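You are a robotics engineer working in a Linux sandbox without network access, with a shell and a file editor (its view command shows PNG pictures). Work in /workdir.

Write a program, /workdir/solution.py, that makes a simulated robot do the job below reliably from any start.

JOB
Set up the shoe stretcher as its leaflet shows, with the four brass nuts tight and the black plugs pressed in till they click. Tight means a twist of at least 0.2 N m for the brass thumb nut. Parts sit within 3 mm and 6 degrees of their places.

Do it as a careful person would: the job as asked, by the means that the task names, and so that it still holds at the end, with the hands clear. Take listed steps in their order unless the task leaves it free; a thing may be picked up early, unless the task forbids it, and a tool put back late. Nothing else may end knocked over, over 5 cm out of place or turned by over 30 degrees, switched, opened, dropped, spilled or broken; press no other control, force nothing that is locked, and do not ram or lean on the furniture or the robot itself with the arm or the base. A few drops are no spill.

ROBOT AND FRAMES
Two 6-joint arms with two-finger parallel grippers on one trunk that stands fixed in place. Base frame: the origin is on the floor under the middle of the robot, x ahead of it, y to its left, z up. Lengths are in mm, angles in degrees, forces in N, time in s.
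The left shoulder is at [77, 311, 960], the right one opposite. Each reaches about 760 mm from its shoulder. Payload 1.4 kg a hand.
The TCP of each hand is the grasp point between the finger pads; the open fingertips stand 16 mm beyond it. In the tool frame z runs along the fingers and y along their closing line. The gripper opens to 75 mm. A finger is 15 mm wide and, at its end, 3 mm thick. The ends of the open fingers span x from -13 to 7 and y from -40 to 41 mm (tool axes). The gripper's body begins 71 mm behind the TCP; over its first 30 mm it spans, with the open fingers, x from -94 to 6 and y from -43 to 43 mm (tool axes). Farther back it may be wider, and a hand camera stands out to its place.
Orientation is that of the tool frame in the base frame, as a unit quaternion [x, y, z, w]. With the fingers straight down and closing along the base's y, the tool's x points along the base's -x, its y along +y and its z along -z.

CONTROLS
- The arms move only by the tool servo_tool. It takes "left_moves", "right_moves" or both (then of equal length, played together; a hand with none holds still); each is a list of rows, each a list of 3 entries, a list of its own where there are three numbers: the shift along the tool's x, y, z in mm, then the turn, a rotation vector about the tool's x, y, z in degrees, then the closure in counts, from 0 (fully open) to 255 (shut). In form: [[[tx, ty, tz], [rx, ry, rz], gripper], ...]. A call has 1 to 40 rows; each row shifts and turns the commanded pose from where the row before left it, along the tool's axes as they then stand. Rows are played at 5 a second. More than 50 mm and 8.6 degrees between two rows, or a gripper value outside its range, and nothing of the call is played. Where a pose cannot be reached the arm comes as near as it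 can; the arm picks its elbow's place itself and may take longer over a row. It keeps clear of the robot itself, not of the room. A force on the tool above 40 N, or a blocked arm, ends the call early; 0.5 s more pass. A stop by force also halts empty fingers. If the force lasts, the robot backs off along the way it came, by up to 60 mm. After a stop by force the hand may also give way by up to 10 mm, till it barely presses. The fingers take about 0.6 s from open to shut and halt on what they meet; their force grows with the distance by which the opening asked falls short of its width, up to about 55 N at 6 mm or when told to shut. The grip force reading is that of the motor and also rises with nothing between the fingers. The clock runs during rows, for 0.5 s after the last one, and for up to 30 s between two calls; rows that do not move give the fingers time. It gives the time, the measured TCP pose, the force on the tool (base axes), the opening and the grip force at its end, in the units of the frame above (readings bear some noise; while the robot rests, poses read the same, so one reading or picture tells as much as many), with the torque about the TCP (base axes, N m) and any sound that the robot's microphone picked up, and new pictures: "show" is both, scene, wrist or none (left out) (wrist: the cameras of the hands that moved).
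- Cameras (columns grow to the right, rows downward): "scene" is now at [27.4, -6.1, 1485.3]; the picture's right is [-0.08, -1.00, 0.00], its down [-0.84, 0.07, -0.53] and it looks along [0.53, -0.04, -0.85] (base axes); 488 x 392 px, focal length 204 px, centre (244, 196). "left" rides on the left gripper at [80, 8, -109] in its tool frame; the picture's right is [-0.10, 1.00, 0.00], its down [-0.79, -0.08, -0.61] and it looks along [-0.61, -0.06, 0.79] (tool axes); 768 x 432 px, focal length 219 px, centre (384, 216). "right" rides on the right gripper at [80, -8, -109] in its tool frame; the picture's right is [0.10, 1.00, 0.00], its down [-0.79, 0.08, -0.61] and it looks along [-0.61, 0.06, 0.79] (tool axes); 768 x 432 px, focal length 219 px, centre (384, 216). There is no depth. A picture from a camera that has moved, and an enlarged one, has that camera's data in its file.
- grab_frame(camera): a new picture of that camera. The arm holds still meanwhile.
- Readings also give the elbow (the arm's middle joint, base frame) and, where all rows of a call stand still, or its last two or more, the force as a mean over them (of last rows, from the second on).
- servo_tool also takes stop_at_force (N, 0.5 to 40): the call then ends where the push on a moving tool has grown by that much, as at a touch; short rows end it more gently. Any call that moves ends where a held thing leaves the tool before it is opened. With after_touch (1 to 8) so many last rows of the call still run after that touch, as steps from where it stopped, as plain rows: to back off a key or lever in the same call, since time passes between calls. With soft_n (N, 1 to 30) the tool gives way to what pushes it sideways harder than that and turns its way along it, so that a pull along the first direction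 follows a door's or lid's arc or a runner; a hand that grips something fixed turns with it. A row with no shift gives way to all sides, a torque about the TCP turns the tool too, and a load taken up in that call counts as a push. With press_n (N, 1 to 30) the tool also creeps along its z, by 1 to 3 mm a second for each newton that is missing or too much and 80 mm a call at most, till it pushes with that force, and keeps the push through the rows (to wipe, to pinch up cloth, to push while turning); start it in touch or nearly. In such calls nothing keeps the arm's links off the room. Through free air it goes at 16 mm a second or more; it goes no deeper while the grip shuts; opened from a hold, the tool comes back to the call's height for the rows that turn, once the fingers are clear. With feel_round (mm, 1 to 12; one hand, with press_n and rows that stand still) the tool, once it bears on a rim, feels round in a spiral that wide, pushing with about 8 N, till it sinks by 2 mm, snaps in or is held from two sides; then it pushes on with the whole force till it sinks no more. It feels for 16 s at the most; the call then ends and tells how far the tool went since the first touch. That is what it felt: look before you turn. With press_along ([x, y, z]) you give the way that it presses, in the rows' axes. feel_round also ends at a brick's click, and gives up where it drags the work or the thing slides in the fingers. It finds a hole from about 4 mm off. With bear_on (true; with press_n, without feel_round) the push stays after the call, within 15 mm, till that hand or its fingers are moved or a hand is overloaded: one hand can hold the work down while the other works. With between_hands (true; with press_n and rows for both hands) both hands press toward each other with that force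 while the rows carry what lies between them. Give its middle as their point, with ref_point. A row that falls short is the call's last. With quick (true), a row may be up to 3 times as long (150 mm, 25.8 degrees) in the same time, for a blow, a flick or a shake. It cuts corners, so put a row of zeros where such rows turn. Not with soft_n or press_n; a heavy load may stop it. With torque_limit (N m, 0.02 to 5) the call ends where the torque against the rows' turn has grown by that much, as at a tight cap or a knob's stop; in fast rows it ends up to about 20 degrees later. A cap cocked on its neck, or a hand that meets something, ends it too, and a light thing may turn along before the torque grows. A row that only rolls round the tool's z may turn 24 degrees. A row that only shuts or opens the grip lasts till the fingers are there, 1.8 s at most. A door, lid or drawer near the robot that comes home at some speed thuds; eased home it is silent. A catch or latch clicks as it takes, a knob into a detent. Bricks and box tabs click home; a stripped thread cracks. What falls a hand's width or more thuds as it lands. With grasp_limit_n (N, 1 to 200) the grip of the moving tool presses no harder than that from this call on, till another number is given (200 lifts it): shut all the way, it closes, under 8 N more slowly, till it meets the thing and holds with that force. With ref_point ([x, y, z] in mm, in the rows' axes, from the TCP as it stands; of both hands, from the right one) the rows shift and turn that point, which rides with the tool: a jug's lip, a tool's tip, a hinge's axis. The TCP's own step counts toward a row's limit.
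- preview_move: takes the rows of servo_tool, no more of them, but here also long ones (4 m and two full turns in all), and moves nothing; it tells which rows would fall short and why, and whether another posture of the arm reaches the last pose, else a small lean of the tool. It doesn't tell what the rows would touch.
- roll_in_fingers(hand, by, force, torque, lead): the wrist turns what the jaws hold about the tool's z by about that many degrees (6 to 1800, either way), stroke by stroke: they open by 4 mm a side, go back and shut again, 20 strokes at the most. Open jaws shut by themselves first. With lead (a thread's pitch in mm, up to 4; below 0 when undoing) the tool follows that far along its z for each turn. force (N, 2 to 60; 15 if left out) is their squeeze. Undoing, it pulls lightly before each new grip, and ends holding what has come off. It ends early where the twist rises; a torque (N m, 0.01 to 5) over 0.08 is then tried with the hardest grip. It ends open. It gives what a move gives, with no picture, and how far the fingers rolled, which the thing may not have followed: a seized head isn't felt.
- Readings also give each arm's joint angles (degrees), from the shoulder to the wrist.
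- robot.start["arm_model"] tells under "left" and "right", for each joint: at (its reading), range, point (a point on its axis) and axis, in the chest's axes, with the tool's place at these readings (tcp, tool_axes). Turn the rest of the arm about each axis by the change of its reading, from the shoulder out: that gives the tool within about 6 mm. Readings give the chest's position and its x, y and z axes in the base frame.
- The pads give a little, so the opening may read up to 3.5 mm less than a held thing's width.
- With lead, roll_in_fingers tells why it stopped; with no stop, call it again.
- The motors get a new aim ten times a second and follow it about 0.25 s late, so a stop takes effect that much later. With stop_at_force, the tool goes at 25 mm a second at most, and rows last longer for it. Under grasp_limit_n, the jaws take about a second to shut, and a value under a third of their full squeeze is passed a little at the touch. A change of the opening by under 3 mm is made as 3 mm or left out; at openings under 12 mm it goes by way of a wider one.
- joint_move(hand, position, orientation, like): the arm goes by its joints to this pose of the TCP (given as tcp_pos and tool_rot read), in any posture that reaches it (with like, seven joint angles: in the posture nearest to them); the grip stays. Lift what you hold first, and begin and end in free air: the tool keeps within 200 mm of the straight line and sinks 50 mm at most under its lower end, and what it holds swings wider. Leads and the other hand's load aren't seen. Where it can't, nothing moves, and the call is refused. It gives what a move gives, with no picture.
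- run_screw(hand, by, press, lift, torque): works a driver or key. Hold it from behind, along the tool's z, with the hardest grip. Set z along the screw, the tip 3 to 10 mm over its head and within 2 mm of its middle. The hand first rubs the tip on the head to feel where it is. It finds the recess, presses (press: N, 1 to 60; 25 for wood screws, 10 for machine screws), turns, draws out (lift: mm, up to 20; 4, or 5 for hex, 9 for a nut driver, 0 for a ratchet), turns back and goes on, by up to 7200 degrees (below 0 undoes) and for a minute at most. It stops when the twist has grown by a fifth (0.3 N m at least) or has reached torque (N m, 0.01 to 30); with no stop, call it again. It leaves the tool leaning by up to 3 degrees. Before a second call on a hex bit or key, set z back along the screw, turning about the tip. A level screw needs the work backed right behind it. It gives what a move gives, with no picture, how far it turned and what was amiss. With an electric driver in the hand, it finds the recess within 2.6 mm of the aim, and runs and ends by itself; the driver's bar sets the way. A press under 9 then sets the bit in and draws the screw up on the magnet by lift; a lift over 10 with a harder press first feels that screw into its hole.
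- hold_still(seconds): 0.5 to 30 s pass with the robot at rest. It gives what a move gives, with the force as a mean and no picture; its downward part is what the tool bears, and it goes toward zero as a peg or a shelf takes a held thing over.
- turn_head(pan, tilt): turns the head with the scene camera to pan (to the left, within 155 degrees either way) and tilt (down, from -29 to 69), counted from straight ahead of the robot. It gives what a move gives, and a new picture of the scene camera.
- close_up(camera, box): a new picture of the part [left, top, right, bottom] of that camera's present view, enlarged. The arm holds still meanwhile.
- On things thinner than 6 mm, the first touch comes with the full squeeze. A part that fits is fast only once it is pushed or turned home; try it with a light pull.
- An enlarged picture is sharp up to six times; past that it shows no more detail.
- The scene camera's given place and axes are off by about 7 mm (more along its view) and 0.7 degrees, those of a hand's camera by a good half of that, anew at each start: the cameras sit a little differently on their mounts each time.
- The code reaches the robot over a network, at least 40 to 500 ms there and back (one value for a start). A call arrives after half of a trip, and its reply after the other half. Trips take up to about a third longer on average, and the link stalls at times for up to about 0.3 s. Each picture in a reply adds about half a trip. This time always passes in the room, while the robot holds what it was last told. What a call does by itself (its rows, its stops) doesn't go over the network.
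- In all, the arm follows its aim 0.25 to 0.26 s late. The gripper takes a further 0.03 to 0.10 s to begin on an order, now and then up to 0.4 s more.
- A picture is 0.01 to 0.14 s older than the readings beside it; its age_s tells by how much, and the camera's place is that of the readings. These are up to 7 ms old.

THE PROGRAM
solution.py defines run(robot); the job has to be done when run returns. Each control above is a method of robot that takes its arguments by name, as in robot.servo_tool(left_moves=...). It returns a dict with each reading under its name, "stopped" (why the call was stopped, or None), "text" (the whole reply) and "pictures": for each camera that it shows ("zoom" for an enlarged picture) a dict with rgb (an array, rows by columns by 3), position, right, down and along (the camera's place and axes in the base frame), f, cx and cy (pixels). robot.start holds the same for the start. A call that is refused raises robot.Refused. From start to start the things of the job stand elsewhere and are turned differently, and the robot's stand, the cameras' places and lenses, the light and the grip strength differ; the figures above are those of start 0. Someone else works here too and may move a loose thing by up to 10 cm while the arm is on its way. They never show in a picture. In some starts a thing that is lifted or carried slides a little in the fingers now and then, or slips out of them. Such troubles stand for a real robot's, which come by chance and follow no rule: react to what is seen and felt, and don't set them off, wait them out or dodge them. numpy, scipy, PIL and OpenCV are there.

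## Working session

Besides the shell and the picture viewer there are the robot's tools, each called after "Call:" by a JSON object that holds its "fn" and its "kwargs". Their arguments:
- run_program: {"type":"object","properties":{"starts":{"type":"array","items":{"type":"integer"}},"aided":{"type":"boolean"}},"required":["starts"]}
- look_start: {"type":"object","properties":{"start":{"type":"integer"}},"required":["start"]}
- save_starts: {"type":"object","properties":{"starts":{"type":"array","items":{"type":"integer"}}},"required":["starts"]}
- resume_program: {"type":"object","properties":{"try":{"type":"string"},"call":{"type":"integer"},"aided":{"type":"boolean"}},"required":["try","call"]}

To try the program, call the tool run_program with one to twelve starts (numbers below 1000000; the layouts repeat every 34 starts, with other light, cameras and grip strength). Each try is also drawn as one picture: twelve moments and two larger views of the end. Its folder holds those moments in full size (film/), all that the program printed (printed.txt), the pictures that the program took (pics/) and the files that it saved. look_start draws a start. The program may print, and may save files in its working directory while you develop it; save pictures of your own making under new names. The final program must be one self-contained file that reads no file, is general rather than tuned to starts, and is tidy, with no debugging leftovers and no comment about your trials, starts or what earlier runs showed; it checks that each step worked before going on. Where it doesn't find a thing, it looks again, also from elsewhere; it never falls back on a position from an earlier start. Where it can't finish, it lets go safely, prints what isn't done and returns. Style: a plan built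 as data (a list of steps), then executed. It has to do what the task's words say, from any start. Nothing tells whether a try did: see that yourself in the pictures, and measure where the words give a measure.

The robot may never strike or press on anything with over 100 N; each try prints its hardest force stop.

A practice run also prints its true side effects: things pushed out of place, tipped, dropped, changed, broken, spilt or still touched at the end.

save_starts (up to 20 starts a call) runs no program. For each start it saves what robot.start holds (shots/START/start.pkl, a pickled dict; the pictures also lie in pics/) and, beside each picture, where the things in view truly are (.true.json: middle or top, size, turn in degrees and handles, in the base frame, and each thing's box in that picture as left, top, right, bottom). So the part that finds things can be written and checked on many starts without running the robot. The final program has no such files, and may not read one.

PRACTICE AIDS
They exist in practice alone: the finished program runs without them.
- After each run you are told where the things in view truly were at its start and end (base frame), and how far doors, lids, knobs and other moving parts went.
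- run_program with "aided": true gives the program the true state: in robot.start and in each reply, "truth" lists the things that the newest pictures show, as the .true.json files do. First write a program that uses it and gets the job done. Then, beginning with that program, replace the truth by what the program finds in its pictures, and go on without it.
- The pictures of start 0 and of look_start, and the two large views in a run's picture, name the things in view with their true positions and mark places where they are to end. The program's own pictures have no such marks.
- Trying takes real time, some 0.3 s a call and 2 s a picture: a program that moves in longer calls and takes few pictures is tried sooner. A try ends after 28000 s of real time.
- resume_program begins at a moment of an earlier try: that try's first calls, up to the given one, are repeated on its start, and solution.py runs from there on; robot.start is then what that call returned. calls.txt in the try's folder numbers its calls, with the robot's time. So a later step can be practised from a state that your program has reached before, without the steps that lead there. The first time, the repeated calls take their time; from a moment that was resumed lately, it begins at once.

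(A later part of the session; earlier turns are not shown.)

Call:
{"fn": "run_program", "kwargs": {"starts": [137,171,205,239,273,307,127,161,195,229,263,297]}}

```text
start 137: the program ran to its end; ended at 3347 s after 1244 calls; force stops 0; side effects: none; picture: runs/086_start137/film.png
truly, at the start (base frame, mm): left outer toe half middle [597.0, 266.0, 753.0], turned -98.0 degrees; left inner toe half middle [592.0, 188.0, 753.0], turned -83.0 degrees; spreader wedge middle [473.0, 276.0, 753.0], turned 43.0 degrees; instep block middle [355.0, 452.0, 750.0], turned -5.0 degrees; heel riser middle [335.0, -16.0, 746.0], turned 180.0 degrees; heel block middle [357.0, 216.0, 757.0], turned -16.0 degrees; right outer toe half middle [515.0, -236.0, 753.0], turned -83.0 degrees; right inner toe half middle [601.0, -128.0, 753.0], turned -100.0 degrees; spreader wedge middle [761.0, -217.0, 753.0], turned 83.0 degrees; instep block middle [733.0, -294.0, 750.0], turned 24.0 degrees; heel riser middle [454.0, -134.0, 746.0], turned -161.0 degrees; heel block middle [572.0, -361.0, 757.0], turned -3.0 degrees; pressure plug middle [342.0, 149.0, 749.0], turned 177.0 degrees; pressure plug middle [687.0, 360.0, 749.0], turned 82.0 degrees; brass thumb nut middle [387.0, 304.0, 747.0], turned -24.0 degrees; brass thumb nut middle [469.0, 169.0, 747.0], turned 61.0 degrees
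truly, at the end (base frame, mm): left outer toe half middle [578.0, 121.0, 771.0], turned -90.0 degrees; left inner toe half middle [580.0, 73.0, 771.0], turned -90.0 degrees; spreader wedge middle [526.0, 96.0, 771.0], turned -90.0 degrees; instep block middle [530.0, 96.0, 794.0], turned -91.0 degrees; heel riser middle [426.0, -36.0, 764.0], turned -90.0 degrees; heel block middle [427.0, 96.0, 787.0], turned -90.0 degrees; right outer toe half middle [578.0, -60.0, 771.0], turned -90.0 degrees; right inner toe half middle [580.0, -13.0, 771.0], turned -90.0 degrees; spreader wedge middle [525.0, -36.0, 771.0], turned -91.0 degrees; instep block middle [530.0, -36.0, 794.0], turned -91.0 degrees; heel riser middle [425.0, 96.0, 764.0], turned -90.0 degrees; heel block middle [426.0, -36.0, 787.0], turned -90.0 degrees; pressure plug middle [588.0, 71.0, 786.0], turned 28.0 degrees; brass thumb nut middle [416.0, 96.0, 811.0], turned -59.0 degrees; brass thumb nut middle [516.0, 96.0, 811.0], turned 59.0 degrees; pressure plug middle [581.0, 125.0, 786.0], turned -138.0 degrees
rake in what lies out of reach: the plug is not seen where it was
press the inner plug till it clicks (right stretcher): the plug did not click
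press the inner plug till it clicks (right stretcher): the plug did not click
slip a nut over the instep post (right stretcher): the nut is not seen where it was
DONE

start 171: the program ran to its end; ended at 3092 s after 1256 calls; force stops 0; side effects: none; picture: runs/086_start171/film.png
truly, at the start (base frame, mm): left outer toe half middle [598.0, 266.0, 753.0], turned -98.0 degrees; left inner toe half middle [592.0, 187.0, 753.0], turned -83.0 degrees; spreader wedge middle [474.0, 276.0, 753.0], turned 43.0 degrees; instep block middle [355.0, 452.0, 750.0], turned -5.0 degrees; heel riser middle [335.0, -16.0, 746.0], turned 180.0 degrees; heel block middle [357.0, 216.0, 757.0], turned -16.0 degrees; right outer toe half middle [515.0, -236.0, 753.0], turned -83.0 degrees; right inner toe half middle [601.0, -128.0, 753.0], turned -100.0 degrees; spreader wedge middle [761.0, -218.0, 753.0], turned 83.0 degrees; instep block middle [733.0, -294.0, 750.0], turned 24.0 degrees; heel riser middle [454.0, -134.0, 746.0], turned -161.0 degrees; heel block middle [572.0, -362.0, 757.0], turned -3.0 degrees; pressure plug middle [342.0, 149.0, 749.0], turned 177.0 degrees; pressure plug middle [687.0, 360.0, 749.0], turned 82.0 degrees; brass thumb nut middle [387.0, 304.0, 747.0], turned -24.0 degrees; brass thumb nut middle [469.0, 169.0, 747.0], turned 61.0 degrees
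truly, at the end (base frame, mm): left outer toe half middle [577.0, 120.0, 771.0], turned -90.0 degrees; left inner toe half middle [581.0, 73.0, 771.0], turned -90.0 degrees; spreader wedge middle [525.0, 97.0, 771.0], turned -90.0 degrees; instep block middle [529.0, 96.0, 794.0], turned -90.0 degrees; heel riser middle [427.0, -36.0, 764.0], turned -90.0 degrees; heel block middle [425.0, 96.0, 787.0], turned -90.0 degrees; right outer toe half middle [578.0, -60.0, 771.0], turned -90.0 degrees; right inner toe half middle [581.0, -13.0, 771.0], turned -90.0 degrees; spreader wedge middle [525.0, -36.0, 771.0], turned -90.0 degrees; instep block middle [530.0, -36.0, 794.0], turned -90.0 degrees; heel riser middle [426.0, 97.0, 764.0], turned -90.0 degrees; heel block middle [426.0, -36.0, 787.0], turned -90.0 degrees; pressure plug middle [588.0, 70.0, 786.0], turned 48.0 degrees; brass thumb nut middle [416.0, 96.0, 811.0], turned -78.0 degrees; brass thumb nut middle [516.0, 96.0, 811.0], turned 108.0 degrees; pressure plug middle [589.0, -11.0, 786.0], turned -92.0 degrees
rake in what lies out of reach: the wedge is not seen where it was
rake in what lies out of reach: the plug is not seen where it was
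press the inner plug till it clicks (right stretcher): the plug did not click
DONE

start 205: the program ran to its end; ended at 470 s after 235 calls; force stops 0; side effects: none; picture: runs/086_start205/film.png
truly, at the start (base frame, mm): left outer toe half middle [597.0, 266.0, 753.0], turned -98.0 degrees; left inner toe half middle [592.0, 188.0, 753.0], turned -83.0 degrees; spreader wedge middle [473.0, 276.0, 753.0], turned 43.0 degrees; instep block middle [355.0, 452.0, 750.0], turned -5.0 degrees; heel riser middle [335.0, -16.0, 746.0], turned 180.0 degrees; heel block middle [357.0, 216.0, 757.0], turned -16.0 degrees; right outer toe half middle [515.0, -236.0, 753.0], turned -83.0 degrees; right inner toe half middle [601.0, -128.0, 753.0], turned -100.0 degrees; spreader wedge middle [761.0, -217.0, 753.0], turned 83.0 degrees; instep block middle [733.0, -294.0, 750.0], turned 24.0 degrees; heel riser middle [454.0, -134.0, 746.0], turned -161.0 degrees; heel block middle [572.0, -361.0, 757.0], turned -3.0 degrees; pressure plug middle [342.0, 149.0, 749.0], turned 177.0 degrees; pressure plug middle [687.0, 360.0, 749.0], turned 82.0 degrees; brass thumb nut middle [387.0, 304.0, 747.0], turned -24.0 degrees; brass thumb nut middle [469.0, 169.0, 747.0], turned 61.0 degrees
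truly, at the end (base frame, mm): left outer toe half middle [597.0, 266.0, 753.0], turned -98.0 degrees; left inner toe half middle [592.0, 188.0, 753.0], turned -83.0 degrees; spreader wedge middle [473.0, 276.0, 753.0], turned 43.0 degrees; instep block middle [355.0, 452.0, 750.0], turned -5.0 degrees; heel riser middle [335.0, -16.0, 746.0], turned 180.0 degrees; heel block middle [357.0, 216.0, 757.0], turned -16.0 degrees; right outer toe half middle [515.0, -236.0, 753.0], turned -83.0 degrees; right inner toe half middle [601.0, -128.0, 753.0], turned -100.0 degrees; spreader wedge middle [761.0, -217.0, 753.0], turned 83.0 degrees; instep block middle [733.0, -294.0, 750.0], turned 24.0 degrees; heel riser middle [454.0, -134.0, 746.0], turned -161.0 degrees; heel block middle [572.0, -361.0, 757.0], turned -3.0 degrees; pressure plug middle [687.0, 360.0, 749.0], turned 82.0 degrees; brass thumb nut middle [387.0, 304.0, 747.0], turned -24.0 degrees; brass thumb nut middle [469.0, 169.0, 747.0], turned 61.0 degrees; pressure plug middle [403.0, -272.0, 749.0], turned 151.0 degrees
calibrate the right hand: the right hand's camera could not be calibrated
calibrate the right hand: the right hand's camera could not be calibrated
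calibrate the right hand: the right hand's camera could not be calibrated
calibrate the right hand: the right hand's camera could not be calibrated
calibrate the right hand: the right hand's camera could not be calibrated
calibrate the right hand: the right hand's camera could not be calibrated
calibrate the right hand: the right hand's camera could not be calibrated
calibrate the right hand: the right hand's camera could not be calibrated
calibrate the right hand: the right hand's camera could not be calibrated
calibrate the right hand: the right hand's camera could not be calibrated
calibrate the right hand: the right hand's camera could not be calibrated
calibrate the right hand: the right hand's camera could not be calibrated
FAILED 2 calibrate the right hand

start 239: the program ran to its end; ended at 3285 s after 1220 calls; force stops 0; side effects: none; picture: runs/086_start239/film.png
truly, at the start (base frame, mm): left outer toe half middle [597.0, 266.0, 753.0], turned -98.0 degrees; left inner toe half middle [592.0, 188.0, 753.0], turned -83.0 degrees; spreader wedge middle [473.0, 276.0, 753.0], turned 43.0 degrees; instep block middle [355.0, 452.0, 750.0], turned -5.0 degrees; heel riser middle [335.0, -16.0, 746.0], turned 180.0 degrees; heel block middle [357.0, 216.0, 757.0], turned -16.0 degrees; right outer toe half middle [515.0, -236.0, 753.0], turned -83.0 degrees; right inner toe half middle [601.0, -128.0, 753.0], turned -100.0 degrees; spreader wedge middle [761.0, -217.0, 753.0], turned 83.0 degrees; instep block middle [733.0, -294.0, 750.0], turned 24.0 degrees; heel riser middle [454.0, -134.0, 746.0], turned -161.0 degrees; heel block middle [572.0, -361.0, 757.0], turned -3.0 degrees; pressure plug middle [342.0, 149.0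, 749.0], turned 177.0 degrees; pressure plug middle [687.0, 360.0, 749.0], turned 82.0 degrees; brass thumb nut middle [387.0, 304.0, 747.0], turned -24.0 degrees; brass thumb nut middle [469.0, 169.0, 747.0], turned 61.0 degrees
truly, at the end (base frame, mm): left outer toe half middle [578.0, 121.0, 771.0], turned -90.0 degrees; left inner toe half middle [581.0, 73.0, 771.0], turned -90.0 degrees; spreader wedge middle [525.0, -36.0, 771.0], turned 91.0 degrees; instep block middle [529.0, 96.0, 794.0], turned -91.0 degrees; heel riser middle [427.0, -36.0, 764.0], turned -90.0 degrees; heel block middle [426.0, 96.0, 787.0], turned -90.0 degrees; right outer toe half middle [578.0, -61.0, 771.0], turned -90.0 degrees; right inner toe half middle [581.0, -13.0, 771.0], turned -90.0 degrees; spreader wedge middle [526.0, 96.0, 771.0], turned -90.0 degrees; instep block middle [530.0, -36.0, 794.0], turned -91.0 degrees; heel riser middle [425.0, 96.0, 764.0], turned -90.0 degrees; heel block middle [426.0, -36.0, 787.0], turned -90.0 degrees; pressure plug middle [588.0, 70.0, 786.0], turned 23.0 degrees; pressure plug middle [581.0, 125.0, 786.0], turned 133.0 degrees; brass thumb nut middle [416.0, 96.0, 811.0], turned -29.0 degrees; brass thumb nut middle [516.0, 96.0, 811.0], turned 170.0 degrees
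fit the spreader wedge (left stretcher): stopped in row 15 (left hand): the held thing left the tool; the commanded pose is now the measured one
DONE

start 273: the program ran to its end; ended at 2807 s after 1156 calls; force stops 0; side effects: none; picture: runs/086_start273/film.png
truly, at the start (base frame, mm): left outer toe half middle [597.0, 266.0, 753.0], turned -98.0 degrees; left inner toe half middle [592.0, 188.0, 753.0], turned -83.0 degrees; spreader wedge middle [473.0, 276.0, 753.0], turned 43.0 degrees; instep block middle [355.0, 452.0, 750.0], turned -5.0 degrees; heel riser middle [335.0, -16.0, 746.0], turned 180.0 degrees; heel block middle [357.0, 216.0, 757.0], turned -16.0 degrees; right outer toe half middle [515.0, -236.0, 753.0], turned -83.0 degrees; right inner toe half middle [601.0, -128.0, 753.0], turned -100.0 degrees; spreader wedge middle [761.0, -217.0, 753.0], turned 83.0 degrees; instep block middle [733.0, -294.0, 750.0], turned 24.0 degrees; heel riser middle [454.0, -134.0, 746.0], turned -161.0 degrees; heel block middle [572.0, -361.0, 757.0], turned -3.0 degrees; pressure plug middle [342.0, 149.0, 749.0], turned 177.0 degrees; pressure plug middle [687.0, 360.0, 749.0], turned 82.0 degrees; brass thumb nut middle [387.0, 304.0, 747.0], turned -24.0 degrees; brass thumb nut middle [469.0, 169.0, 747.0], turned 61.0 degrees
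truly, at the end (base frame, mm): left outer toe half middle [577.0, 121.0, 771.0], turned -90.0 degrees; left inner toe half middle [581.0, 72.0, 771.0], turned -90.0 degrees; spreader wedge middle [526.0, 96.0, 771.0], turned -91.0 degrees; instep block middle [529.0, 96.0, 794.0], turned -89.0 degrees; heel riser middle [427.0, -36.0, 764.0], turned -90.0 degrees; heel block middle [426.0, 96.0, 787.0], turned -90.0 degrees; right outer toe half middle [578.0, -61.0, 771.0], turned -90.0 degrees; right inner toe half middle [580.0, -13.0, 771.0], turned -90.0 degrees; spreader wedge middle [525.0, -36.0, 771.0], turned -91.0 degrees; instep block middle [530.0, -36.0, 794.0], turned -91.0 degrees; heel riser middle [426.0, 96.0, 764.0], turned -90.0 degrees; heel block middle [427.0, -36.0, 787.0], turned -92.0 degrees; pressure plug middle [589.0, 70.0, 786.0], turned 51.0 degrees; pressure plug middle [580.0, 125.0, 786.0], turned 153.0 degrees; brass thumb nut middle [416.0, 96.0, 811.0], turned -32.0 degrees; brass thumb nut middle [516.0, 96.0, 811.0], turned 92.0 degrees
rake in what lies out of reach: the wedge is not seen where it was
DONE

start 307: the program ran to its end; ended at 3414 s after 1278 calls; force stops 0; side effects: none; picture: runs/086_start307/film.png
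truly, at the start (base frame, mm): left outer toe half middle [597.0, 266.0, 753.0], turned -98.0 degrees; left inner toe half middle [592.0, 188.0, 753.0], turned -83.0 degrees; spreader wedge middle [473.0, 276.0, 753.0], turned 43.0 degrees; instep block middle [355.0, 452.0, 750.0], turned -5.0 degrees; heel riser middle [335.0, -16.0, 746.0], turned 180.0 degrees; heel block middle [357.0, 216.0, 757.0], turned -16.0 degrees; right outer toe half middle [515.0, -236.0, 753.0], turned -83.0 degrees; right inner toe half middle [601.0, -128.0, 753.0], turned -100.0 degrees; spreader wedge middle [761.0, -217.0, 753.0], turned 83.0 degrees; instep block middle [733.0, -294.0, 750.0], turned 24.0 degrees; heel riser middle [454.0, -134.0, 746.0], turned -161.0 degrees; heel block middle [572.0, -361.0, 757.0], turned -3.0 degrees; pressure plug middle [342.0, 149.0, 749.0], turned 177.0 degrees; pressure plug middle [687.0, 360.0, 749.0], turned 82.0 degrees; brass thumb nut middle [387.0, 304.0, 747.0], turned -24.0 degrees; brass thumb nut middle [469.0, 169.0, 747.0], turned 61.0 degrees
truly, at the end (base frame, mm): left outer toe half middle [578.0, 121.0, 771.0], turned -90.0 degrees; left inner toe half middle [581.0, 72.0, 771.0], turned -90.0 degrees; spreader wedge middle [526.0, 96.0, 771.0], turned -90.0 degrees; instep block middle [529.0, 96.0, 794.0], turned -89.0 degrees; heel riser middle [427.0, -36.0, 764.0], turned -91.0 degrees; heel block middle [426.0, 96.0, 787.0], turned -91.0 degrees; right outer toe half middle [578.0, -61.0, 771.0], turned -89.0 degrees; right inner toe half middle [581.0, -13.0, 771.0], turned -90.0 degrees; spreader wedge middle [526.0, -36.0, 771.0], turned -90.0 degrees; instep block middle [529.0, -36.0, 794.0],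 turned -89.0 degrees; heel riser middle [426.0, 96.0, 764.0], turned -90.0 degrees; heel block middle [427.0, -36.0, 787.0], turned -91.0 degrees; pressure plug middle [588.0, 70.0, 786.0], turned 51.0 degrees; brass thumb nut middle [416.0, 96.0, 811.0], turned -66.0 degrees; brass thumb nut middle [516.0, 96.0, 811.0], turned 168.0 degrees; pressure plug middle [581.0, 125.0, 786.0], turned -138.0 degrees
rake in what lies out of reach: the plug is not seen where it was
fit the spreader wedge (left stretcher): stopped in row 7 (left hand): the held thing left the tool; the commanded pose is now the measured one
fit the outer toe half (left stretcher): stopped in row 11 (left hand): the held thing left the tool; the commanded pose is now the measured one
press the inner plug till it clicks (right stretcher): the plug did not click
DONE

start 127: the program ran to its end; ended at 3538 s after 1430 calls; force stops 0; side effects: none; picture: runs/086_start127/film.png
truly, at the start (base frame, mm): left outer toe half middle [610.0, 373.0, 753.0], turned -82.0 degrees; left inner toe half middle [593.0, 273.0, 753.0], turned -83.0 degrees; spreader wedge middle [792.0, 360.0, 753.0], turned -92.0 degrees; instep block middle [551.0, 459.0, 750.0], turned -87.0 degrees; heel riser middle [440.0, 240.0, 746.0], turned -86.0 degrees; heel block middle [439.0, 360.0, 757.0], turned -74.0 degrees; right outer toe half middle [583.0, -163.0, 753.0], turned -85.0 degrees; right inner toe half middle [596.0, -78.0, 753.0], turned -102.0 degrees; spreader wedge middle [374.0, -189.0, 753.0], turned -140.0 degrees; instep block middle [692.0, -280.0, 750.0], turned -54.0 degrees; heel riser middle [455.0, -122.0, 746.0], turned -89.0 degrees; heel block middle [452.0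, -197.0, 757.0], turned -89.0 degrees; pressure plug middle [354.0, 142.0, 749.0], turned -80.0 degrees; pressure plug middle [718.0, 323.0, 749.0], turned -54.0 degrees; brass thumb nut middle [346.0, 519.0, 747.0], turned 39.0 degrees; brass thumb nut middle [364.0, 352.0, 747.0], turned 86.0 degrees
truly, at the end (base frame, mm): left outer toe half middle [577.0, 171.0, 771.0], turned -89.0 degrees; left inner toe half middle [581.0, 122.0, 771.0], turned -90.0 degrees; spreader wedge middle [525.0, 14.0, 771.0], turned -90.0 degrees; instep block middle [461.0, 493.0, 750.0], turned 9.0 degrees; heel riser middle [425.0, 14.0, 764.0], turned -90.0 degrees; heel block middle [423.0, 369.0, 757.0], turned -70.0 degrees; right outer toe half middle [578.0, -10.0, 771.0], turned -90.0 degrees; right inner toe half middle [581.0, 37.0, 771.0], turned -90.0 degrees; spreader wedge middle [525.0, 146.0, 771.0], turned -90.0 degrees; instep block middle [692.0, -280.0, 750.0], turned -54.0 degrees; heel riser middle [426.0, 147.0, 764.0], turned -90.0 degrees; heel block middle [452.0, -197.0, 757.0], turned -89.0 degrees; pressure plug middle [579.0, 175.0, 786.0], turned 160.0 degrees; pressure plug middle [988.0, 682.0, 749.0], turned 53.0 degrees; brass thumb nut middle [346.0, 519.0, 747.0], turned 39.0 degrees; brass thumb nut middle [364.0, 352.0, 747.0], turned 86.0 degrees
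fit the inner toe half (left stretcher): stopped in row 8 (left hand): the held thing left the tool; the commanded pose is now the measured one
fit the inner toe half (left stretcher): the left inner toe could not be held the right way
fit the inner toe half (left stretcher): the left inner toe could not be held the right way
stand a plug in the outer toe half (right stretcher): the plug is not seen where it was
stand a plug in the outer toe half (right stretcher): the plug is not seen where it was
stand a plug in the outer toe half (right stretcher): the plug is not seen where it was
stand a plug in the outer toe half (right stretcher): the plug is not seen where it was
stand a plug in the outer toe half (right stretcher): the plug is not seen where it was
stand a plug in the outer toe half (right stretcher): the plug is not seen where it was
stand a plug in the outer toe half (right stretcher): the plug is not seen where it was
stand a plug in the outer toe half (right stretcher): the plug is not seen where it was
stand a plug in the outer toe half (right stretcher): the plug is not seen where it was
stand a plug in the outer toe half (right stretcher): the plug is not seen where it was
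stand a plug in the outer toe half (right stretcher): the plug is not seen where it was
stand a plug in the outer toe half (right stretcher): the plug is not seen where it was
FAILED 19 stand a plug in the outer toe half (right stretcher)

start 161: the program ran to its end; ended at 2578 s after 1023 calls; force stops 0; side effects: none; picture: runs/086_start161/film.png
truly, at the start (base frame, mm): left outer toe half middle [610.0, 372.0, 753.0], turned -82.0 degrees; left inner toe half middle [593.0, 273.0, 753.0], turned -83.0 degrees; spreader wedge middle [793.0, 360.0, 753.0], turned -92.0 degrees; instep block middle [551.0, 459.0, 750.0], turned -87.0 degrees; heel riser middle [440.0, 240.0, 746.0], turned -86.0 degrees; heel block middle [439.0, 360.0, 757.0], turned -74.0 degrees; right outer toe half middle [583.0, -164.0, 753.0], turned -85.0 degrees; right inner toe half middle [596.0, -78.0, 753.0], turned -102.0 degrees; spreader wedge middle [374.0, -189.0, 753.0], turned -140.0 degrees; instep block middle [692.0, -280.0, 750.0], turned -55.0 degrees; heel riser middle [455.0, -123.0, 746.0], turned -89.0 degrees; heel block middle [452.0, -197.0, 757.0], turned -89.0 degrees; pressure plug middle [354.0, 142.0, 749.0], turned -80.0 degrees; pressure plug middle [718.0, 323.0, 749.0], turned -54.0 degrees; brass thumb nut middle [346.0, 519.0, 747.0], turned 39.0 degrees; brass thumb nut middle [365.0, 351.0, 747.0], turned 86.0 degrees
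truly, at the end (base frame, mm): left outer toe half middle [578.0, 170.0, 771.0], turned -90.0 degrees; left inner toe half middle [580.0, 122.0, 771.0], turned -90.0 degrees; spreader wedge middle [526.0, 14.0, 771.0], turned -87.0 degrees; instep block middle [530.0, 146.0, 794.0], turned -91.0 degrees; heel riser middle [427.0, 14.0, 764.0], turned -90.0 degrees; heel block middle [426.0, 146.0, 787.0], turned -90.0 degrees; right outer toe half middle [578.0, -11.0, 771.0], turned -90.0 degrees; right inner toe half middle [580.0, 38.0, 771.0], turned -90.0 degrees; spreader wedge middle [525.0, 146.0, 771.0], turned -89.0 degrees; instep block middle [529.0, 15.0, 794.0], turned -90.0 degrees; heel riser middle [426.0, 146.0, 764.0], turned -90.0 degrees; heel block middle [427.0, 14.0, 787.0], turned -92.0 degrees; pressure plug middle [581.0, -16.0, 786.0], turned 174.0 degrees; brass thumb nut middle [416.0, 14.0, 811.0], turned -5.0 degrees; brass thumb nut middle [416.0, 146.0, 811.0], turned 73.0 degrees; pressure plug middle [588.0, 40.0, 786.0], turned -120.0 degrees
fit the outer toe half (right stretcher): stopped in row 8 (right hand): the held thing left the tool; the commanded pose is now the measured one
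DONE

start 195: the program ran to its end; ended at 2628 s after 1016 calls; force stops 0; side effects: none; picture: runs/086_start195/film.png
truly, at the start (base frame, mm): left outer toe half middle [610.0, 372.0, 753.0], turned -82.0 degrees; left inner toe half middle [593.0, 273.0, 753.0], turned -83.0 degrees; spreader wedge middle [793.0, 360.0, 753.0], turned -92.0 degrees; instep block middle [551.0, 459.0, 750.0], turned -87.0 degrees; heel riser middle [440.0, 240.0, 746.0], turned -86.0 degrees; heel block middle [439.0, 360.0, 757.0], turned -74.0 degrees; right outer toe half middle [583.0, -164.0, 753.0], turned -85.0 degrees; right inner toe half middle [596.0, -78.0, 753.0], turned -102.0 degrees; spreader wedge middle [374.0, -189.0, 753.0], turned -140.0 degrees; instep block middle [692.0, -280.0, 750.0], turned -55.0 degrees; heel riser middle [455.0, -123.0, 746.0], turned -89.0 degrees; heel block middle [452.0, -197.0, 757.0], turned -89.0 degrees; pressure plug middle [354.0, 142.0, 749.0], turned -80.0 degrees; pressure plug middle [718.0, 323.0, 749.0], turned -54.0 degrees; brass thumb nut middle [346.0, 519.0, 747.0], turned 39.0 degrees; brass thumb nut middle [365.0, 351.0, 747.0], turned 86.0 degrees
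truly, at the end (base frame, mm): left outer toe half middle [578.0, 171.0, 771.0], turned -90.0 degrees; left inner toe half middle [581.0, 122.0, 771.0], turned -90.0 degrees; spreader wedge middle [526.0, 14.0, 771.0], turned -88.0 degrees; instep block middle [531.0, 145.0, 794.0], turned -91.0 degrees; heel riser middle [426.0, 14.0, 764.0], turned -91.0 degrees; heel block middle [426.0, 146.0, 787.0], turned -91.0 degrees; right outer toe half middle [577.0, -10.0, 771.0], turned -90.0 degrees; right inner toe half middle [581.0, 37.0, 771.0], turned -90.0 degrees; spreader wedge middle [526.0, 145.0, 771.0], turned -91.0 degrees; instep block middle [529.0, 14.0, 794.0], turned -89.0 degrees; heel riser middle [426.0, 146.0, 764.0], turned -90.0 degrees; heel block middle [427.0, 14.0, 787.0], turned -93.0 degrees; pressure plug middle [580.0, -15.0, 786.0], turned 138.0 degrees; brass thumb nut middle [416.0, 14.0, 811.0], turned -6.0 degrees; brass thumb nut middle [416.0, 146.0, 811.0], turned 74.0 degrees; pressure plug middle [589.0, 40.0, 786.0], turned -94.0 degrees
fit the heel riser (left stretcher): the heel riser was missed
DONE

start 229: the program ran to its end; ended at 2758 s after 1071 calls; force stops 0; side effects: none; picture: runs/086_start229/film.png
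truly, at the start (base frame, mm): left outer toe half middle [610.0, 373.0, 753.0], turned -82.0 degrees; left inner toe half middle [593.0, 273.0, 753.0], turned -83.0 degrees; spreader wedge middle [792.0, 360.0, 753.0], turned -92.0 degrees; instep block middle [551.0, 459.0, 750.0], turned -87.0 degrees; heel riser middle [440.0, 240.0, 746.0], turned -86.0 degrees; heel block middle [439.0, 360.0, 757.0], turned -74.0 degrees; right outer toe half middle [583.0, -163.0, 753.0], turned -85.0 degrees; right inner toe half middle [596.0, -78.0, 753.0], turned -102.0 degrees; spreader wedge middle [374.0, -189.0, 753.0], turned -140.0 degrees; instep block middle [692.0, -280.0, 750.0], turned -54.0 degrees; heel riser middle [455.0, -122.0, 746.0], turned -89.0 degrees; heel block middle [452.0, -197.0, 757.0], turned -89.0 degrees; pressure plug middle [354.0, 142.0, 749.0], turned -80.0 degrees; pressure plug middle [718.0, 323.0, 749.0], turned -54.0 degrees; brass thumb nut middle [346.0, 519.0, 747.0], turned 39.0 degrees; brass thumb nut middle [364.0, 352.0, 747.0], turned 86.0 degrees
truly, at the end (base frame, mm): left outer toe half middle [578.0, 171.0, 771.0], turned -90.0 degrees; left inner toe half middle [580.0, 123.0, 771.0], turned -90.0 degrees; spreader wedge middle [525.0, 14.0, 771.0], turned -93.0 degrees; instep block middle [530.0, 146.0, 794.0], turned -90.0 degrees; heel riser middle [426.0, 14.0, 764.0], turned -91.0 degrees; heel block middle [426.0, 146.0, 787.0], turned -92.0 degrees; right outer toe half middle [578.0, -11.0, 771.0], turned -90.0 degrees; right inner toe half middle [581.0, 37.0, 771.0], turned -90.0 degrees; spreader wedge middle [525.0, 146.0, 771.0], turned -91.0 degrees; instep block middle [529.0, 15.0, 794.0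], turned -89.0 degrees; heel riser middle [427.0, 147.0, 764.0], turned -90.0 degrees; heel block middle [427.0, 14.0, 787.0], turned -93.0 degrees; pressure plug middle [581.0, -15.0, 786.0], turned 164.0 degrees; brass thumb nut middle [416.0, 14.0, 811.0], turned -65.0 degrees; brass thumb nut middle [416.0, 146.0, 811.0], turned 15.0 degrees; pressure plug middle [589.0, 40.0, 786.0], turned -94.0 degrees
DONE

start 263: the program ran to its end; ended at 2914 s after 1011 calls; force stops 0; side effects: none; picture: runs/086_start263/film.png
truly, at the start (base frame, mm): left outer toe half middle [610.0, 373.0, 753.0], turned -82.0 degrees; left inner toe half middle [593.0, 273.0, 753.0], turned -83.0 degrees; spreader wedge middle [792.0, 360.0, 753.0], turned -92.0 degrees; instep block middle [551.0, 459.0, 750.0], turned -87.0 degrees; heel riser middle [440.0, 240.0, 746.0], turned -86.0 degrees; heel block middle [439.0, 360.0, 757.0], turned -74.0 degrees; right outer toe half middle [583.0, -163.0, 753.0], turned -85.0 degrees; right inner toe half middle [596.0, -78.0, 753.0], turned -102.0 degrees; spreader wedge middle [374.0, -189.0, 753.0], turned -140.0 degrees; instep block middle [692.0, -280.0, 750.0], turned -54.0 degrees; heel riser middle [455.0, -122.0, 746.0], turned -89.0 degrees; heel block middle [452.0, -197.0, 757.0], turned -89.0 degrees; pressure plug middle [354.0, 142.0, 749.0], turned -80.0 degrees; pressure plug middle [718.0, 323.0, 749.0], turned -54.0 degrees; brass thumb nut middle [346.0, 519.0, 747.0], turned 39.0 degrees; brass thumb nut middle [364.0, 352.0, 747.0], turned 86.0 degrees
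truly, at the end (base frame, mm): left outer toe half middle [578.0, 171.0, 771.0], turned -90.0 degrees; left inner toe half middle [581.0, 122.0, 771.0], turned -90.0 degrees; spreader wedge middle [526.0, 14.0, 771.0], turned -89.0 degrees; instep block middle [530.0, 146.0, 794.0], turned -91.0 degrees; heel riser middle [427.0, 15.0, 764.0], turned -90.0 degrees; heel block middle [426.0, 146.0, 787.0], turned -90.0 degrees; right outer toe half middle [578.0, -11.0, 771.0], turned -90.0 degrees; right inner toe half middle [581.0, 37.0, 771.0], turned -90.0 degrees; spreader wedge middle [525.0, 146.0, 771.0], turned -89.0 degrees; instep block middle [529.0, 15.0, 794.0], turned -90.0 degrees; heel riser middle [426.0, 146.0, 764.0], turned -90.0 degrees; heel block middle [427.0, 14.0, 787.0], turned -91.0 degrees; pressure plug middle [581.0, -15.0, 786.0], turned 162.0 degrees; brass thumb nut middle [416.0, 14.0, 811.0], turned -51.0 degrees; brass thumb nut middle [416.0, 146.0, 811.0], turned 43.0 degrees; pressure plug middle [588.0, 40.0, 786.0], turned -141.0 degrees
fit the outer toe half (right stretcher): stopped in row 10 (right hand): the held thing left the tool; the commanded pose is now the measured one
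DONE

start 297: the program ran to its end; ended at 2990 s after 1156 calls; force stops 0; side effects: none; picture: runs/086_start297/film.png
truly, at the start (base frame, mm): left outer toe half middle [610.0, 373.0, 753.0], turned -82.0 degrees; left inner toe half middle [593.0, 273.0, 753.0], turned -83.0 degrees; spreader wedge middle [792.0, 360.0, 753.0], turned -92.0 degrees; instep block middle [551.0, 459.0, 750.0], turned -87.0 degrees; heel riser middle [440.0, 240.0, 746.0], turned -86.0 degrees; heel block middle [439.0, 360.0, 757.0], turned -74.0 degrees; right outer toe half middle [583.0, -163.0, 753.0], turned -85.0 degrees; right inner toe half middle [596.0, -78.0, 753.0], turned -102.0 degrees; spreader wedge middle [374.0, -189.0, 753.0], turned -140.0 degrees; instep block middle [692.0, -280.0, 750.0], turned -54.0 degrees; heel riser middle [455.0, -122.0, 746.0], turned -89.0 degrees; heel block middle [452.0, -197.0, 757.0], turned -89.0 degrees; pressure plug middle [354.0, 142.0, 749.0], turned -80.0 degrees; pressure plug middle [718.0, 323.0, 749.0], turned -54.0 degrees; brass thumb nut middle [346.0, 519.0, 747.0], turned 39.0 degrees; brass thumb nut middle [364.0, 352.0, 747.0], turned 86.0 degrees
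truly, at the end (base frame, mm): left outer toe half middle [578.0, 171.0, 771.0], turned -90.0 degrees; left inner toe half middle [580.0, 123.0, 771.0], turned -90.0 degrees; spreader wedge middle [526.0, 14.0, 771.0], turned -90.0 degrees; instep block middle [529.0, 146.0, 794.0], turned -90.0 degrees; heel riser middle [426.0, 14.0, 764.0], turned -92.0 degrees; heel block middle [426.0, 146.0, 787.0], turned -91.0 degrees; right outer toe half middle [577.0, -10.0, 771.0], turned -90.0 degrees; right inner toe half middle [581.0, 38.0, 771.0], turned -90.0 degrees; spreader wedge middle [525.0, 146.0, 771.0], turned -91.0 degrees; instep block middle [529.0, 15.0, 794.0], turned -90.0 degrees; heel riser middle [426.0, 147.0, 764.0], turned -90.0 degrees; heel block middle [427.0, 14.0, 787.0], turned -93.0 degrees; pressure plug middle [579.0, -14.0, 786.0], turned 168.0 degrees; brass thumb nut middle [416.0, 14.0, 811.0], turned -71.0 degrees; brass thumb nut middle [416.0, 146.0, 811.0], turned -152.0 degrees; pressure plug middle [588.0, 41.0, 786.0], turned -93.0 degrees
fit the heel riser (left stretcher): the heel riser was missed
fit the instep block (right stretcher): the instep block did not catch
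DONE
```

```bash
cd /workdir; sed -n 1,40p runs/086_start205/notes.txt | cut -c1-200; ls runs/086_start205/ov | head -30; cat dev/ovs.py
```

```text
12 STEP 0 find the plate and the parts True clock 0 cpu 14
12 CHECKPOINT s0
15 plate 0.93 0.95 851.57 [-11.7  10.6   2.7  -0.6  -1.7   1.6]
17 plate 0.89 0.81 831.94 [-0.1  0.7  0.4  0.  -0.2 -0. ]
19 plate 0.79 0.72 696.36 [ 0.9  0.1  0.6 -0.1 -0.  -0.2]
21 plate 0.83 0.72 695.73 [ 1.1  0.8  0.2  0.   0.  -0.3]
23 plate 0.96 0.89 653.87 [-0.  -1.  -0.4  0.  -0.2 -0. ]
25 plate 0.94 0.85 815.47 [-0.4  0.6  0.2 -0.1 -0.1 -0. ]
27 plate 0.94 0.97 572.09 [-0.6 -0.6 -0.4  0.1 -0.1  0. ]
29 plate 0.75 0.57 558.91 [ 0.3 -0.5 -0.3  0.1 -0.1 -0. ]
29 STEP 1 calibrate the left hand True clock 59 cpu 2
29 CHECKPOINT s1
33 plate 0.52 0.09 456.25 [-2.2 34.2 -3.8  0.4 -6.6  0.9]
35 plate 0.52 0.01 482.03 [-0.  -5.2 -4.6  0.3 -1.5 -0.6]
37 plate 0.37 0.01 320.06 [ 2.7  0.5 -0.2 -0.1  0.2  0.4]
39 plate 0.37 0.06 294.32 [-0.5 -2.1 -1.6  0.4 -0.1  0.1]
41 plate 0.52 0.04 348.41 [-1.5 -2.9 -0.5  0.6 -0.   0.2]
43 plate 0.42 0.04 360.65 [-0.5  0.1  4.2  0.4 -0.1  0.3]
45 plate 0.41 0.41 99.39 [ 0.5 -3.9  1.6  0.7  0.1  0.3]
47 plate 0.47 0.02 338.37 [0.3 1.9 2.5 0.1 0.4 0.2]
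47 TROUBLE calibrate the right hand the right hand's camera could not be calibrated
50 plate 0.51 0.08 485.30 [-0.8  0.4  0.7  0.2 -0.1 -0.1]
52 plate 0.47 0.02 409.88 [-0.4  0.1  0.4 -0.2 -0.2 -0.2]
54 plate 0.30 0.02 259.70 [ 0.7  1.4  1.1 -0.1  0.4  0.1]
56 plate 0.37 0.05 295.02 [-0.3 -1.8 -1.5  0.3  0.   0.1]
58 plate 0.52 0.03 348.05 [-0.3 -0.5  0.1  0.2  0.1  0.1]
60 plate 0.40 0.03 346.74 [ 0.2 -0.9  3.6  0.4 -0.   0.3]
62 plate 0.31 0.31 74.19 [ 1.4 -2.9  1.1  0.5  0.3  0.2]
64 plate 0.46 0.04 328.97 [0.5 2.1 2.3 0.  0.4 0.2]
64 TROUBLE calibrate the right hand the right hand's camera could not be calibrated
67 plate 0.50 0.08 482.52 [-0.3  0.2  0.7  0.1 -0.  -0. ]
69 plate 0.48 0.01 422.31 [-0.6  0.3  0.2 -0.1 -0.2 -0.1]
71 plate 0.31 0.02 260.22 [ 0.7  1.6  1.  -0.2  0.3  0.1]
73 plate 0.36 0.05 289.95 [-0.4 -2.1 -1.5  0.3 -0.   0.1]
75 plate 0.53 0.04 354.25 [-0.3 -0.3  0.1  0.1  0.1  0.1]
77 plate 0.39 0.04 333.17 [-0.  -0.5  3.5  0.5  0.1  0.2]
79 plate 0.31 0.31 72.84 [ 1.5 -2.6  1.1  0.4  0.3  0.2]
81 plate 0.47 0.04 339.37 [0.5 2.2 2.2 0.1 0.4 0.2]
81 TROUBLE calibrate the right hand the right hand's camera could not be calibrated
84 plate 0.50 0.07 478.10 [-0.1  0.3  0.4  0.1 -0.  -0.1]
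0015.jpg
0017.jpg
0019.jpg
0021.jpg
0023.jpg
0025.jpg
0027.jpg
0029.jpg
0033.jpg
0035.jpg
0037.jpg
0039.jpg
0041.jpg
0043.jpg
0045.jpg
0047.jpg
0050.jpg
0052.jpg
0054.jpg
0056.jpg
0058.jpg
0060.jpg
0062.jpg
0064.jpg
0067.jpg
0069.jpg
0071.jpg
0073.jpg
0075.jpg
0077.jpg
import cv2,numpy as np,sys
ims=[cv2.imread(f"/workdir/runs/{a.split('@')[0].replace('_','_start')}/ov/{int(a.split('@')[1]):04d}.jpg") for a in sys.argv[1:]]
ims=[cv2.putText(cv2.resize(i,(512,288),interpolation=cv2.INTER_AREA),a,(60,16),0,.5,(255,0,255),1) for i,a in zip(ims,sys.argv[1:])]
while len(ims)%3: ims.append(0*ims[0])
cv2.imwrite("/workdir/v/m.png",np.vstack([np.hstack(ims[i:i+3]) for i in range(0,len(ims),3)]))
```

```bash
cd /workdir && awk '/STEP 3 /,/STEP 10 /' runs/086_start127/notes.txt | grep -v "sink\|rival\|peck\|  +\| down " | cut -c1-170 | head -150
```

```text
47 STEP 3 look for hidden parts True clock 103 cpu 0
47 CHECKPOINT s3
50 loose wedge 0.91 1.00 5.03 0.00 [-0.8  1.8  0.3]
50 route instep block left 0.90 None True
53 loose instep block 0.99 1.00 6.51 0.00 [0.7 0.5 0.1]
53 route instep block left 0.90 None True
58 touched 57.80
59 gripped 56.80 58.40
62 laid [ 2.8 -0.3  2.2 -0.   0.1  0.5] [ 0.5 -0.8  3.5]
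65 route left outer toe left 9.25 None True
68 loose left outer toe 0.98 0.90 4.19 0.00 [-1.2  0.2 -0.3]
68 route left outer toe left 9.25 None True
74 touched 41.60
75 gripped 40.80 42.52
77 held left outer toe 0.99 1.00 [ 0.8  0.3  0.5 -0.1 -0.3 -0.3]
77 held left outer toe 0.99 1.00 [ 0.8  0.3  0.5 -0.1 -0.3 -0.3]
77 held left outer toe 0.99 1.00 [ 0.8  0.3  0.5 -0.1 -0.3 -0.3]
77 rake True inf 18.47 [0. 0. 0.] []
79 laid [ 1.9 -1.8  2.8  0.   0.1  0.5] [ 1.  -0.2  3.9]
82 route left outer toe left 6.09 None True
85 loose left outer toe 0.95 0.80 1.85 0.00 [ 0.7 -0.8 -0. ]
87 loose left outer toe 0.99 0.97 4.68 0.00 [ 0.2 -0.5  0.2]
87 route left outer toe left 6.09 None True
93 touched 40.00
94 gripped 39.20 43.20
96 held left outer toe 0.99 0.99 [-2.2  0.8 -0.3 -0.1 -0.6 -0.1]
96 held left outer toe 0.99 0.99 [-2.2  0.8 -0.3 -0.2 -0.6 -0.1]
96 held left outer toe 0.96 0.96 [-2.3  0.9 -0.1 -0.2 -0.8 -0.4]
96 rake True 18.61 18.47 [-11.  -43.6   0. ] []
99 raked [ 0.5  8.3 -0.4] [13.3  4.3 -4.2]
102 laid [ 2.3 -2.1  2.6  0.2 -0.   0.2] [ 0.4 -0.2  3.1]
107 loose wedge 0.60 0.74 3.50 0.00 [  0.9   9.6 -10.7]
108 round [(1.8, 0, array([ 1., 11.,  0.])), (0.85, 0, array([-88.2,  23.5,   0. ])), (0.81, 0, array([-63.4, -67.3,   0. ]))]
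109 loose wedge 0.92 1.00 5.46 0.00 [ 1.1 -0.5  0.4]
109 STEP 4 rake in what lies out of reach True clock 260 cpu 25
109 CHECKPOINT s4
109 route heel riser left 3.71 None True
111 travel missed [ 6.7 -1.1 -1.5  1.   1.5  1.7]
114 loose heel riser 1.00 1.00 5.79 0.00 [0.8 1.8 0.2]
114 route heel riser left 3.11 None True
118 touched 57.60
119 gripped 57.00 58.00
121 held heel riser 0.88 1.00 [ 0.7  0.   1.3  0.1 -0.2  0.1]
121 held heel riser 0.88 1.00 [ 0.7  0.   1.3  0.1 -0.2  0.2]
121 held heel riser 0.88 1.00 [ 0.6  0.   1.3  0.1 -0.2  0.2]
121 fit cost 0.71
123 plate 0.56 0.24 478.52 [ 0.2 -0.4 -0.4 -0.1  0.   0.1]
124 held heel riser 0.96 1.00 [-0.1 -0.   0.2  0.1 -0.1 -0. ]
124 held heel riser 0.96 1.00 [-0.1 -0.   0.2  0.1 -0.1 -0. ]
124 held heel riser 0.96 1.00 [-0.1 -0.   0.2  0.1 -0.1 -0. ]
133 fitted heel riser 0.80 0.25 191.62 [ 0.4  0.4  1.8 -0.   0.1  0.2]
133 STEP 5 fit the heel riser (left stretcher) True clock 316 cpu 1
133 CHECKPOINT s5
133 route heel riser left 13.63 [43.5 11.6  0. ] None
136 loose heel riser 0.00 0.00 0.00 0.00 [-0.  0. -0.]
139 loose heel riser 0.04 0.06 0.26 0.00 [-6.8 -0.1 -6.5]
140 round [(2.0, 0, array([-57.5,  14.3,   0. ]))]
141 loose heel riser 1.00 1.00 6.51 0.00 [-0.1  0.   0.1]
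141 route heel riser left 1.17 None True
144 loose heel riser 0.98 1.00 6.14 0.00 [0.5 1.1 0.1]
144 route heel riser left 0.92 None True
148 touched 57.80
149 gripped 57.00 58.00
151 held heel riser 0.99 1.00 [ 2.3  0.   1.8 -0.1  0.2  0.4]
151 held heel riser 0.99 1.00 [ 2.3 -0.   1.8 -0.1  0.2  0.4]
151 held heel riser 0.99 1.00 [ 2.3 -0.   1.8 -0.1  0.1  0.4]
151 fit cost 0.46
153 plate 0.80 0.47 641.87 [ 0.2 -0.8 -0.5 -0.  -0.1  0. ]
154 held heel riser 0.99 0.97 [ 0.2 -0.1  0.2 -0.1 -0.1 -0.8]
154 held heel riser 0.99 0.96 [ 0.2 -0.1  0.2 -0.1 -0.1 -0.8]
154 held heel riser 0.99 0.96 [ 0.2 -0.1  0.3 -0.1 -0.1 -0.8]
162 fitted heel riser 0.82 0.40 224.14 [-0.4 -0.2  2.2 -0.2 -0.5 -0.3]
162 STEP 6 fit the heel riser (right stretcher) True clock 381 cpu 3
162 CHECKPOINT s6
162 route wedge left 1.86 None True
165 loose wedge 0.95 1.00 6.06 0.00 [ 0.4 -0.4 -0.1]
165 route wedge left 1.86 None True
171 touched 26.20
172 gripped 25.40 27.20
174 held wedge 0.84 1.00 [-1.3 -0.  -0.1  0.1 -0.3  0.6]
174 held wedge 0.85 1.00 [-1.3 -0.  -0.1  0.1 -0.3  0.6]
174 held wedge 0.84 1.00 [-1.4 -0.  -0.   0.2 -0.3  0.6]
174 fit cost 0.50
176 plate 0.86 0.76 602.70 [-0.6 -0.1 -0.8 -0.  -0.1 -0.1]
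177 held wedge 1.00 1.00 [-0.   0.   0.1  0.2 -0.1 -0.1]
177 held wedge 1.00 1.00 [-0.   0.   0.1  0.2 -0.1 -0.1]
177 held wedge 1.00 1.00 [-0.   0.   0.1  0.2 -0.1 -0.1]
185 fitted wedge 0.70 0.39 126.04 [ 2.   0.2  1.6 -0.1 -0.7 -0. ]
185 STEP 7 fit the spreader wedge (left stretcher) True clock 424 cpu 1
185 CHECKPOINT s7
185 route wedge left 8.39 None True
188 loose wedge 0.84 1.00 4.06 0.00 [-1.8 -4.1 -0.5]
188 route wedge left 7.69 None True
194 touched 26.40
195 gripped 25.80 27.20
197 held wedge 0.25 0.25 [ 1.3 -0.1 -1.7  0.3  2.  -0. ]
197 held wedge 1.00 1.00 [ 5.8 -0.1  1.4  0.6  3.5  0.6]
197 held wedge 0.92 0.92 [7.  0.  0.2 1.3 1.  1.4]
197 fit cost 1.82
198 travel missed [10.3  1.9 -0.4  1.   2.   1.6]
201 plate 0.71 0.36 443.52 [-0.9  0.6 -0.2  0.1 -0.1 -0. ]
202 held wedge 0.97 0.97 [ 1.2  0.1 -0.8  0.3 -2.9 -0.3]
202 held wedge 1.00 1.00 [ 1.2  0.1 -0.8  0.4 -2.9 -0.1]
202 held wedge 0.97 0.97 [ 1.3  0.2 -1.   0.5 -2.9 -0.2]
216 fitted wedge 0.64 0.64 74.42 [-1.  -3.2  2.3  0.3  0.3  2.1]
216 STEP 8 fit the spreader wedge (right stretcher) True clock 499 cpu 1
216 CHECKPOINT s8
216 route left inner toe left 0.81 None True
219 loose left inner toe 1.00 1.00 3.96 0.00 [-0.5 -1.5 -0.3]
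219 route left inner toe left 0.81 None True
223 touched 41.60
224 gripped 41.00 41.47
226 held left inner toe 0.94 0.99 [ 0.3  0.1  0.6 -0.2 -0.2 -0.7]
226 held left inner toe 0.95 0.99 [ 0.3  0.1  0.6 -0.2 -0.2 -0.7]
226 held left inner toe 0.94 0.99 [ 0.3  0.1  0.6 -0.2 -0.3 -0.7]
226 fit cost 0.42
227    ! servo_tool stopped in row 8 (left hand): the held thing left the tool; the commanded pose is now the measured one
229 TROUBLE fit the inner toe half (left stretcher) stopped in row 8 (left hand): the held thing left the tool; the commanded pose is now the measured one
241 newcomers lost [65.  77.3]
241 route left inner toe left 0.91 None True
244 loose left inner toe 0.97 1.00 3.88 180.00 [-1.9 -1.   5.2]
244 route left inner toe left 4.30 None False
248 touched 41.40
249 gripped 41.00 41.72
251 held left inner toe 0.79 0.79 [-1.6  0.6  0.1  1.  -0.8  0.7]
251 held left inner toe 0.78 0.78 [-1.6  0.5  0.2  0.9 -0.8  0.8]
251 held left inner toe 0.77 0.77 [-1.7  0.5  0.4  1.  -0.8  0.8]
251 fit cost inf
251 tip off 14.26 [ 0.9  0.2 -0.4] 3.00 0.00 [-0.9 -0.2  0.5]
258 round [(1.68, 180, array([-73.5,  29.4, -64. ])), (0.66, 0, array([ -5. , 112.9, -25.1])), (0.31, 90, array([-23.8,  88.2, -45.7]))]
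259 loose left inner toe 0.87 0.71 4.28 180.00 [-0.2 -0.1 -0.2]
259 route left inner toe left 5.06 None False
262 loose left inner toe 0.93 1.00 4.12 180.00 [ 0.1 -1.8  0.7]
262 route left inner toe left 5.11 None False
266 touched 41.90
267 gripped 41.40 41.80
269 held left inner toe 0.82 1.00 [ 1.2 -0.3  1.8 -0.1 -0.1  0.2]
269 held left inner toe 0.79 1.00 [ 1.2 -0.3  1.8 -0.2 -0.1  0.2]
269 held left inner toe 0.79 1.00 [ 1.2 -0.3  1.9 -0.6 -0.2  0.3]
269 fit cost inf
269 tip off 14.52 [-0.1  0.9  0.4] 9.05 1.08 [ 0.2 -0.9  0.3]
276 round [(1.89, 180, array([ 20.3, -10. ,  -8.2])), (0.65, 0, array([22.4,  2.5, 13.9])), (0.55, 89, array([-34.2, 111.7,  22.7]))]
277 loose left inner toe 0.97 1.00 4.74 180.00 [-0.2 -0.2 -0.2]
277 route left inner toe left 5.80 None False
280 loose left inner toe 0.98 1.00 3.88 180.00 [ 0.4 -0.2  0.2]
280 route left inner toe left 6.05 None False
284 touched 41.90
285 gripped 41.40 41.72
287 held left inner toe 0.85 0.75 [-0.5  0.2  1.3  0.2 -1.4  0.7]
287 held left inner toe 0.87 0.75 [-0.5  0.2  1.3  0.2 -1.4  0.7]
```

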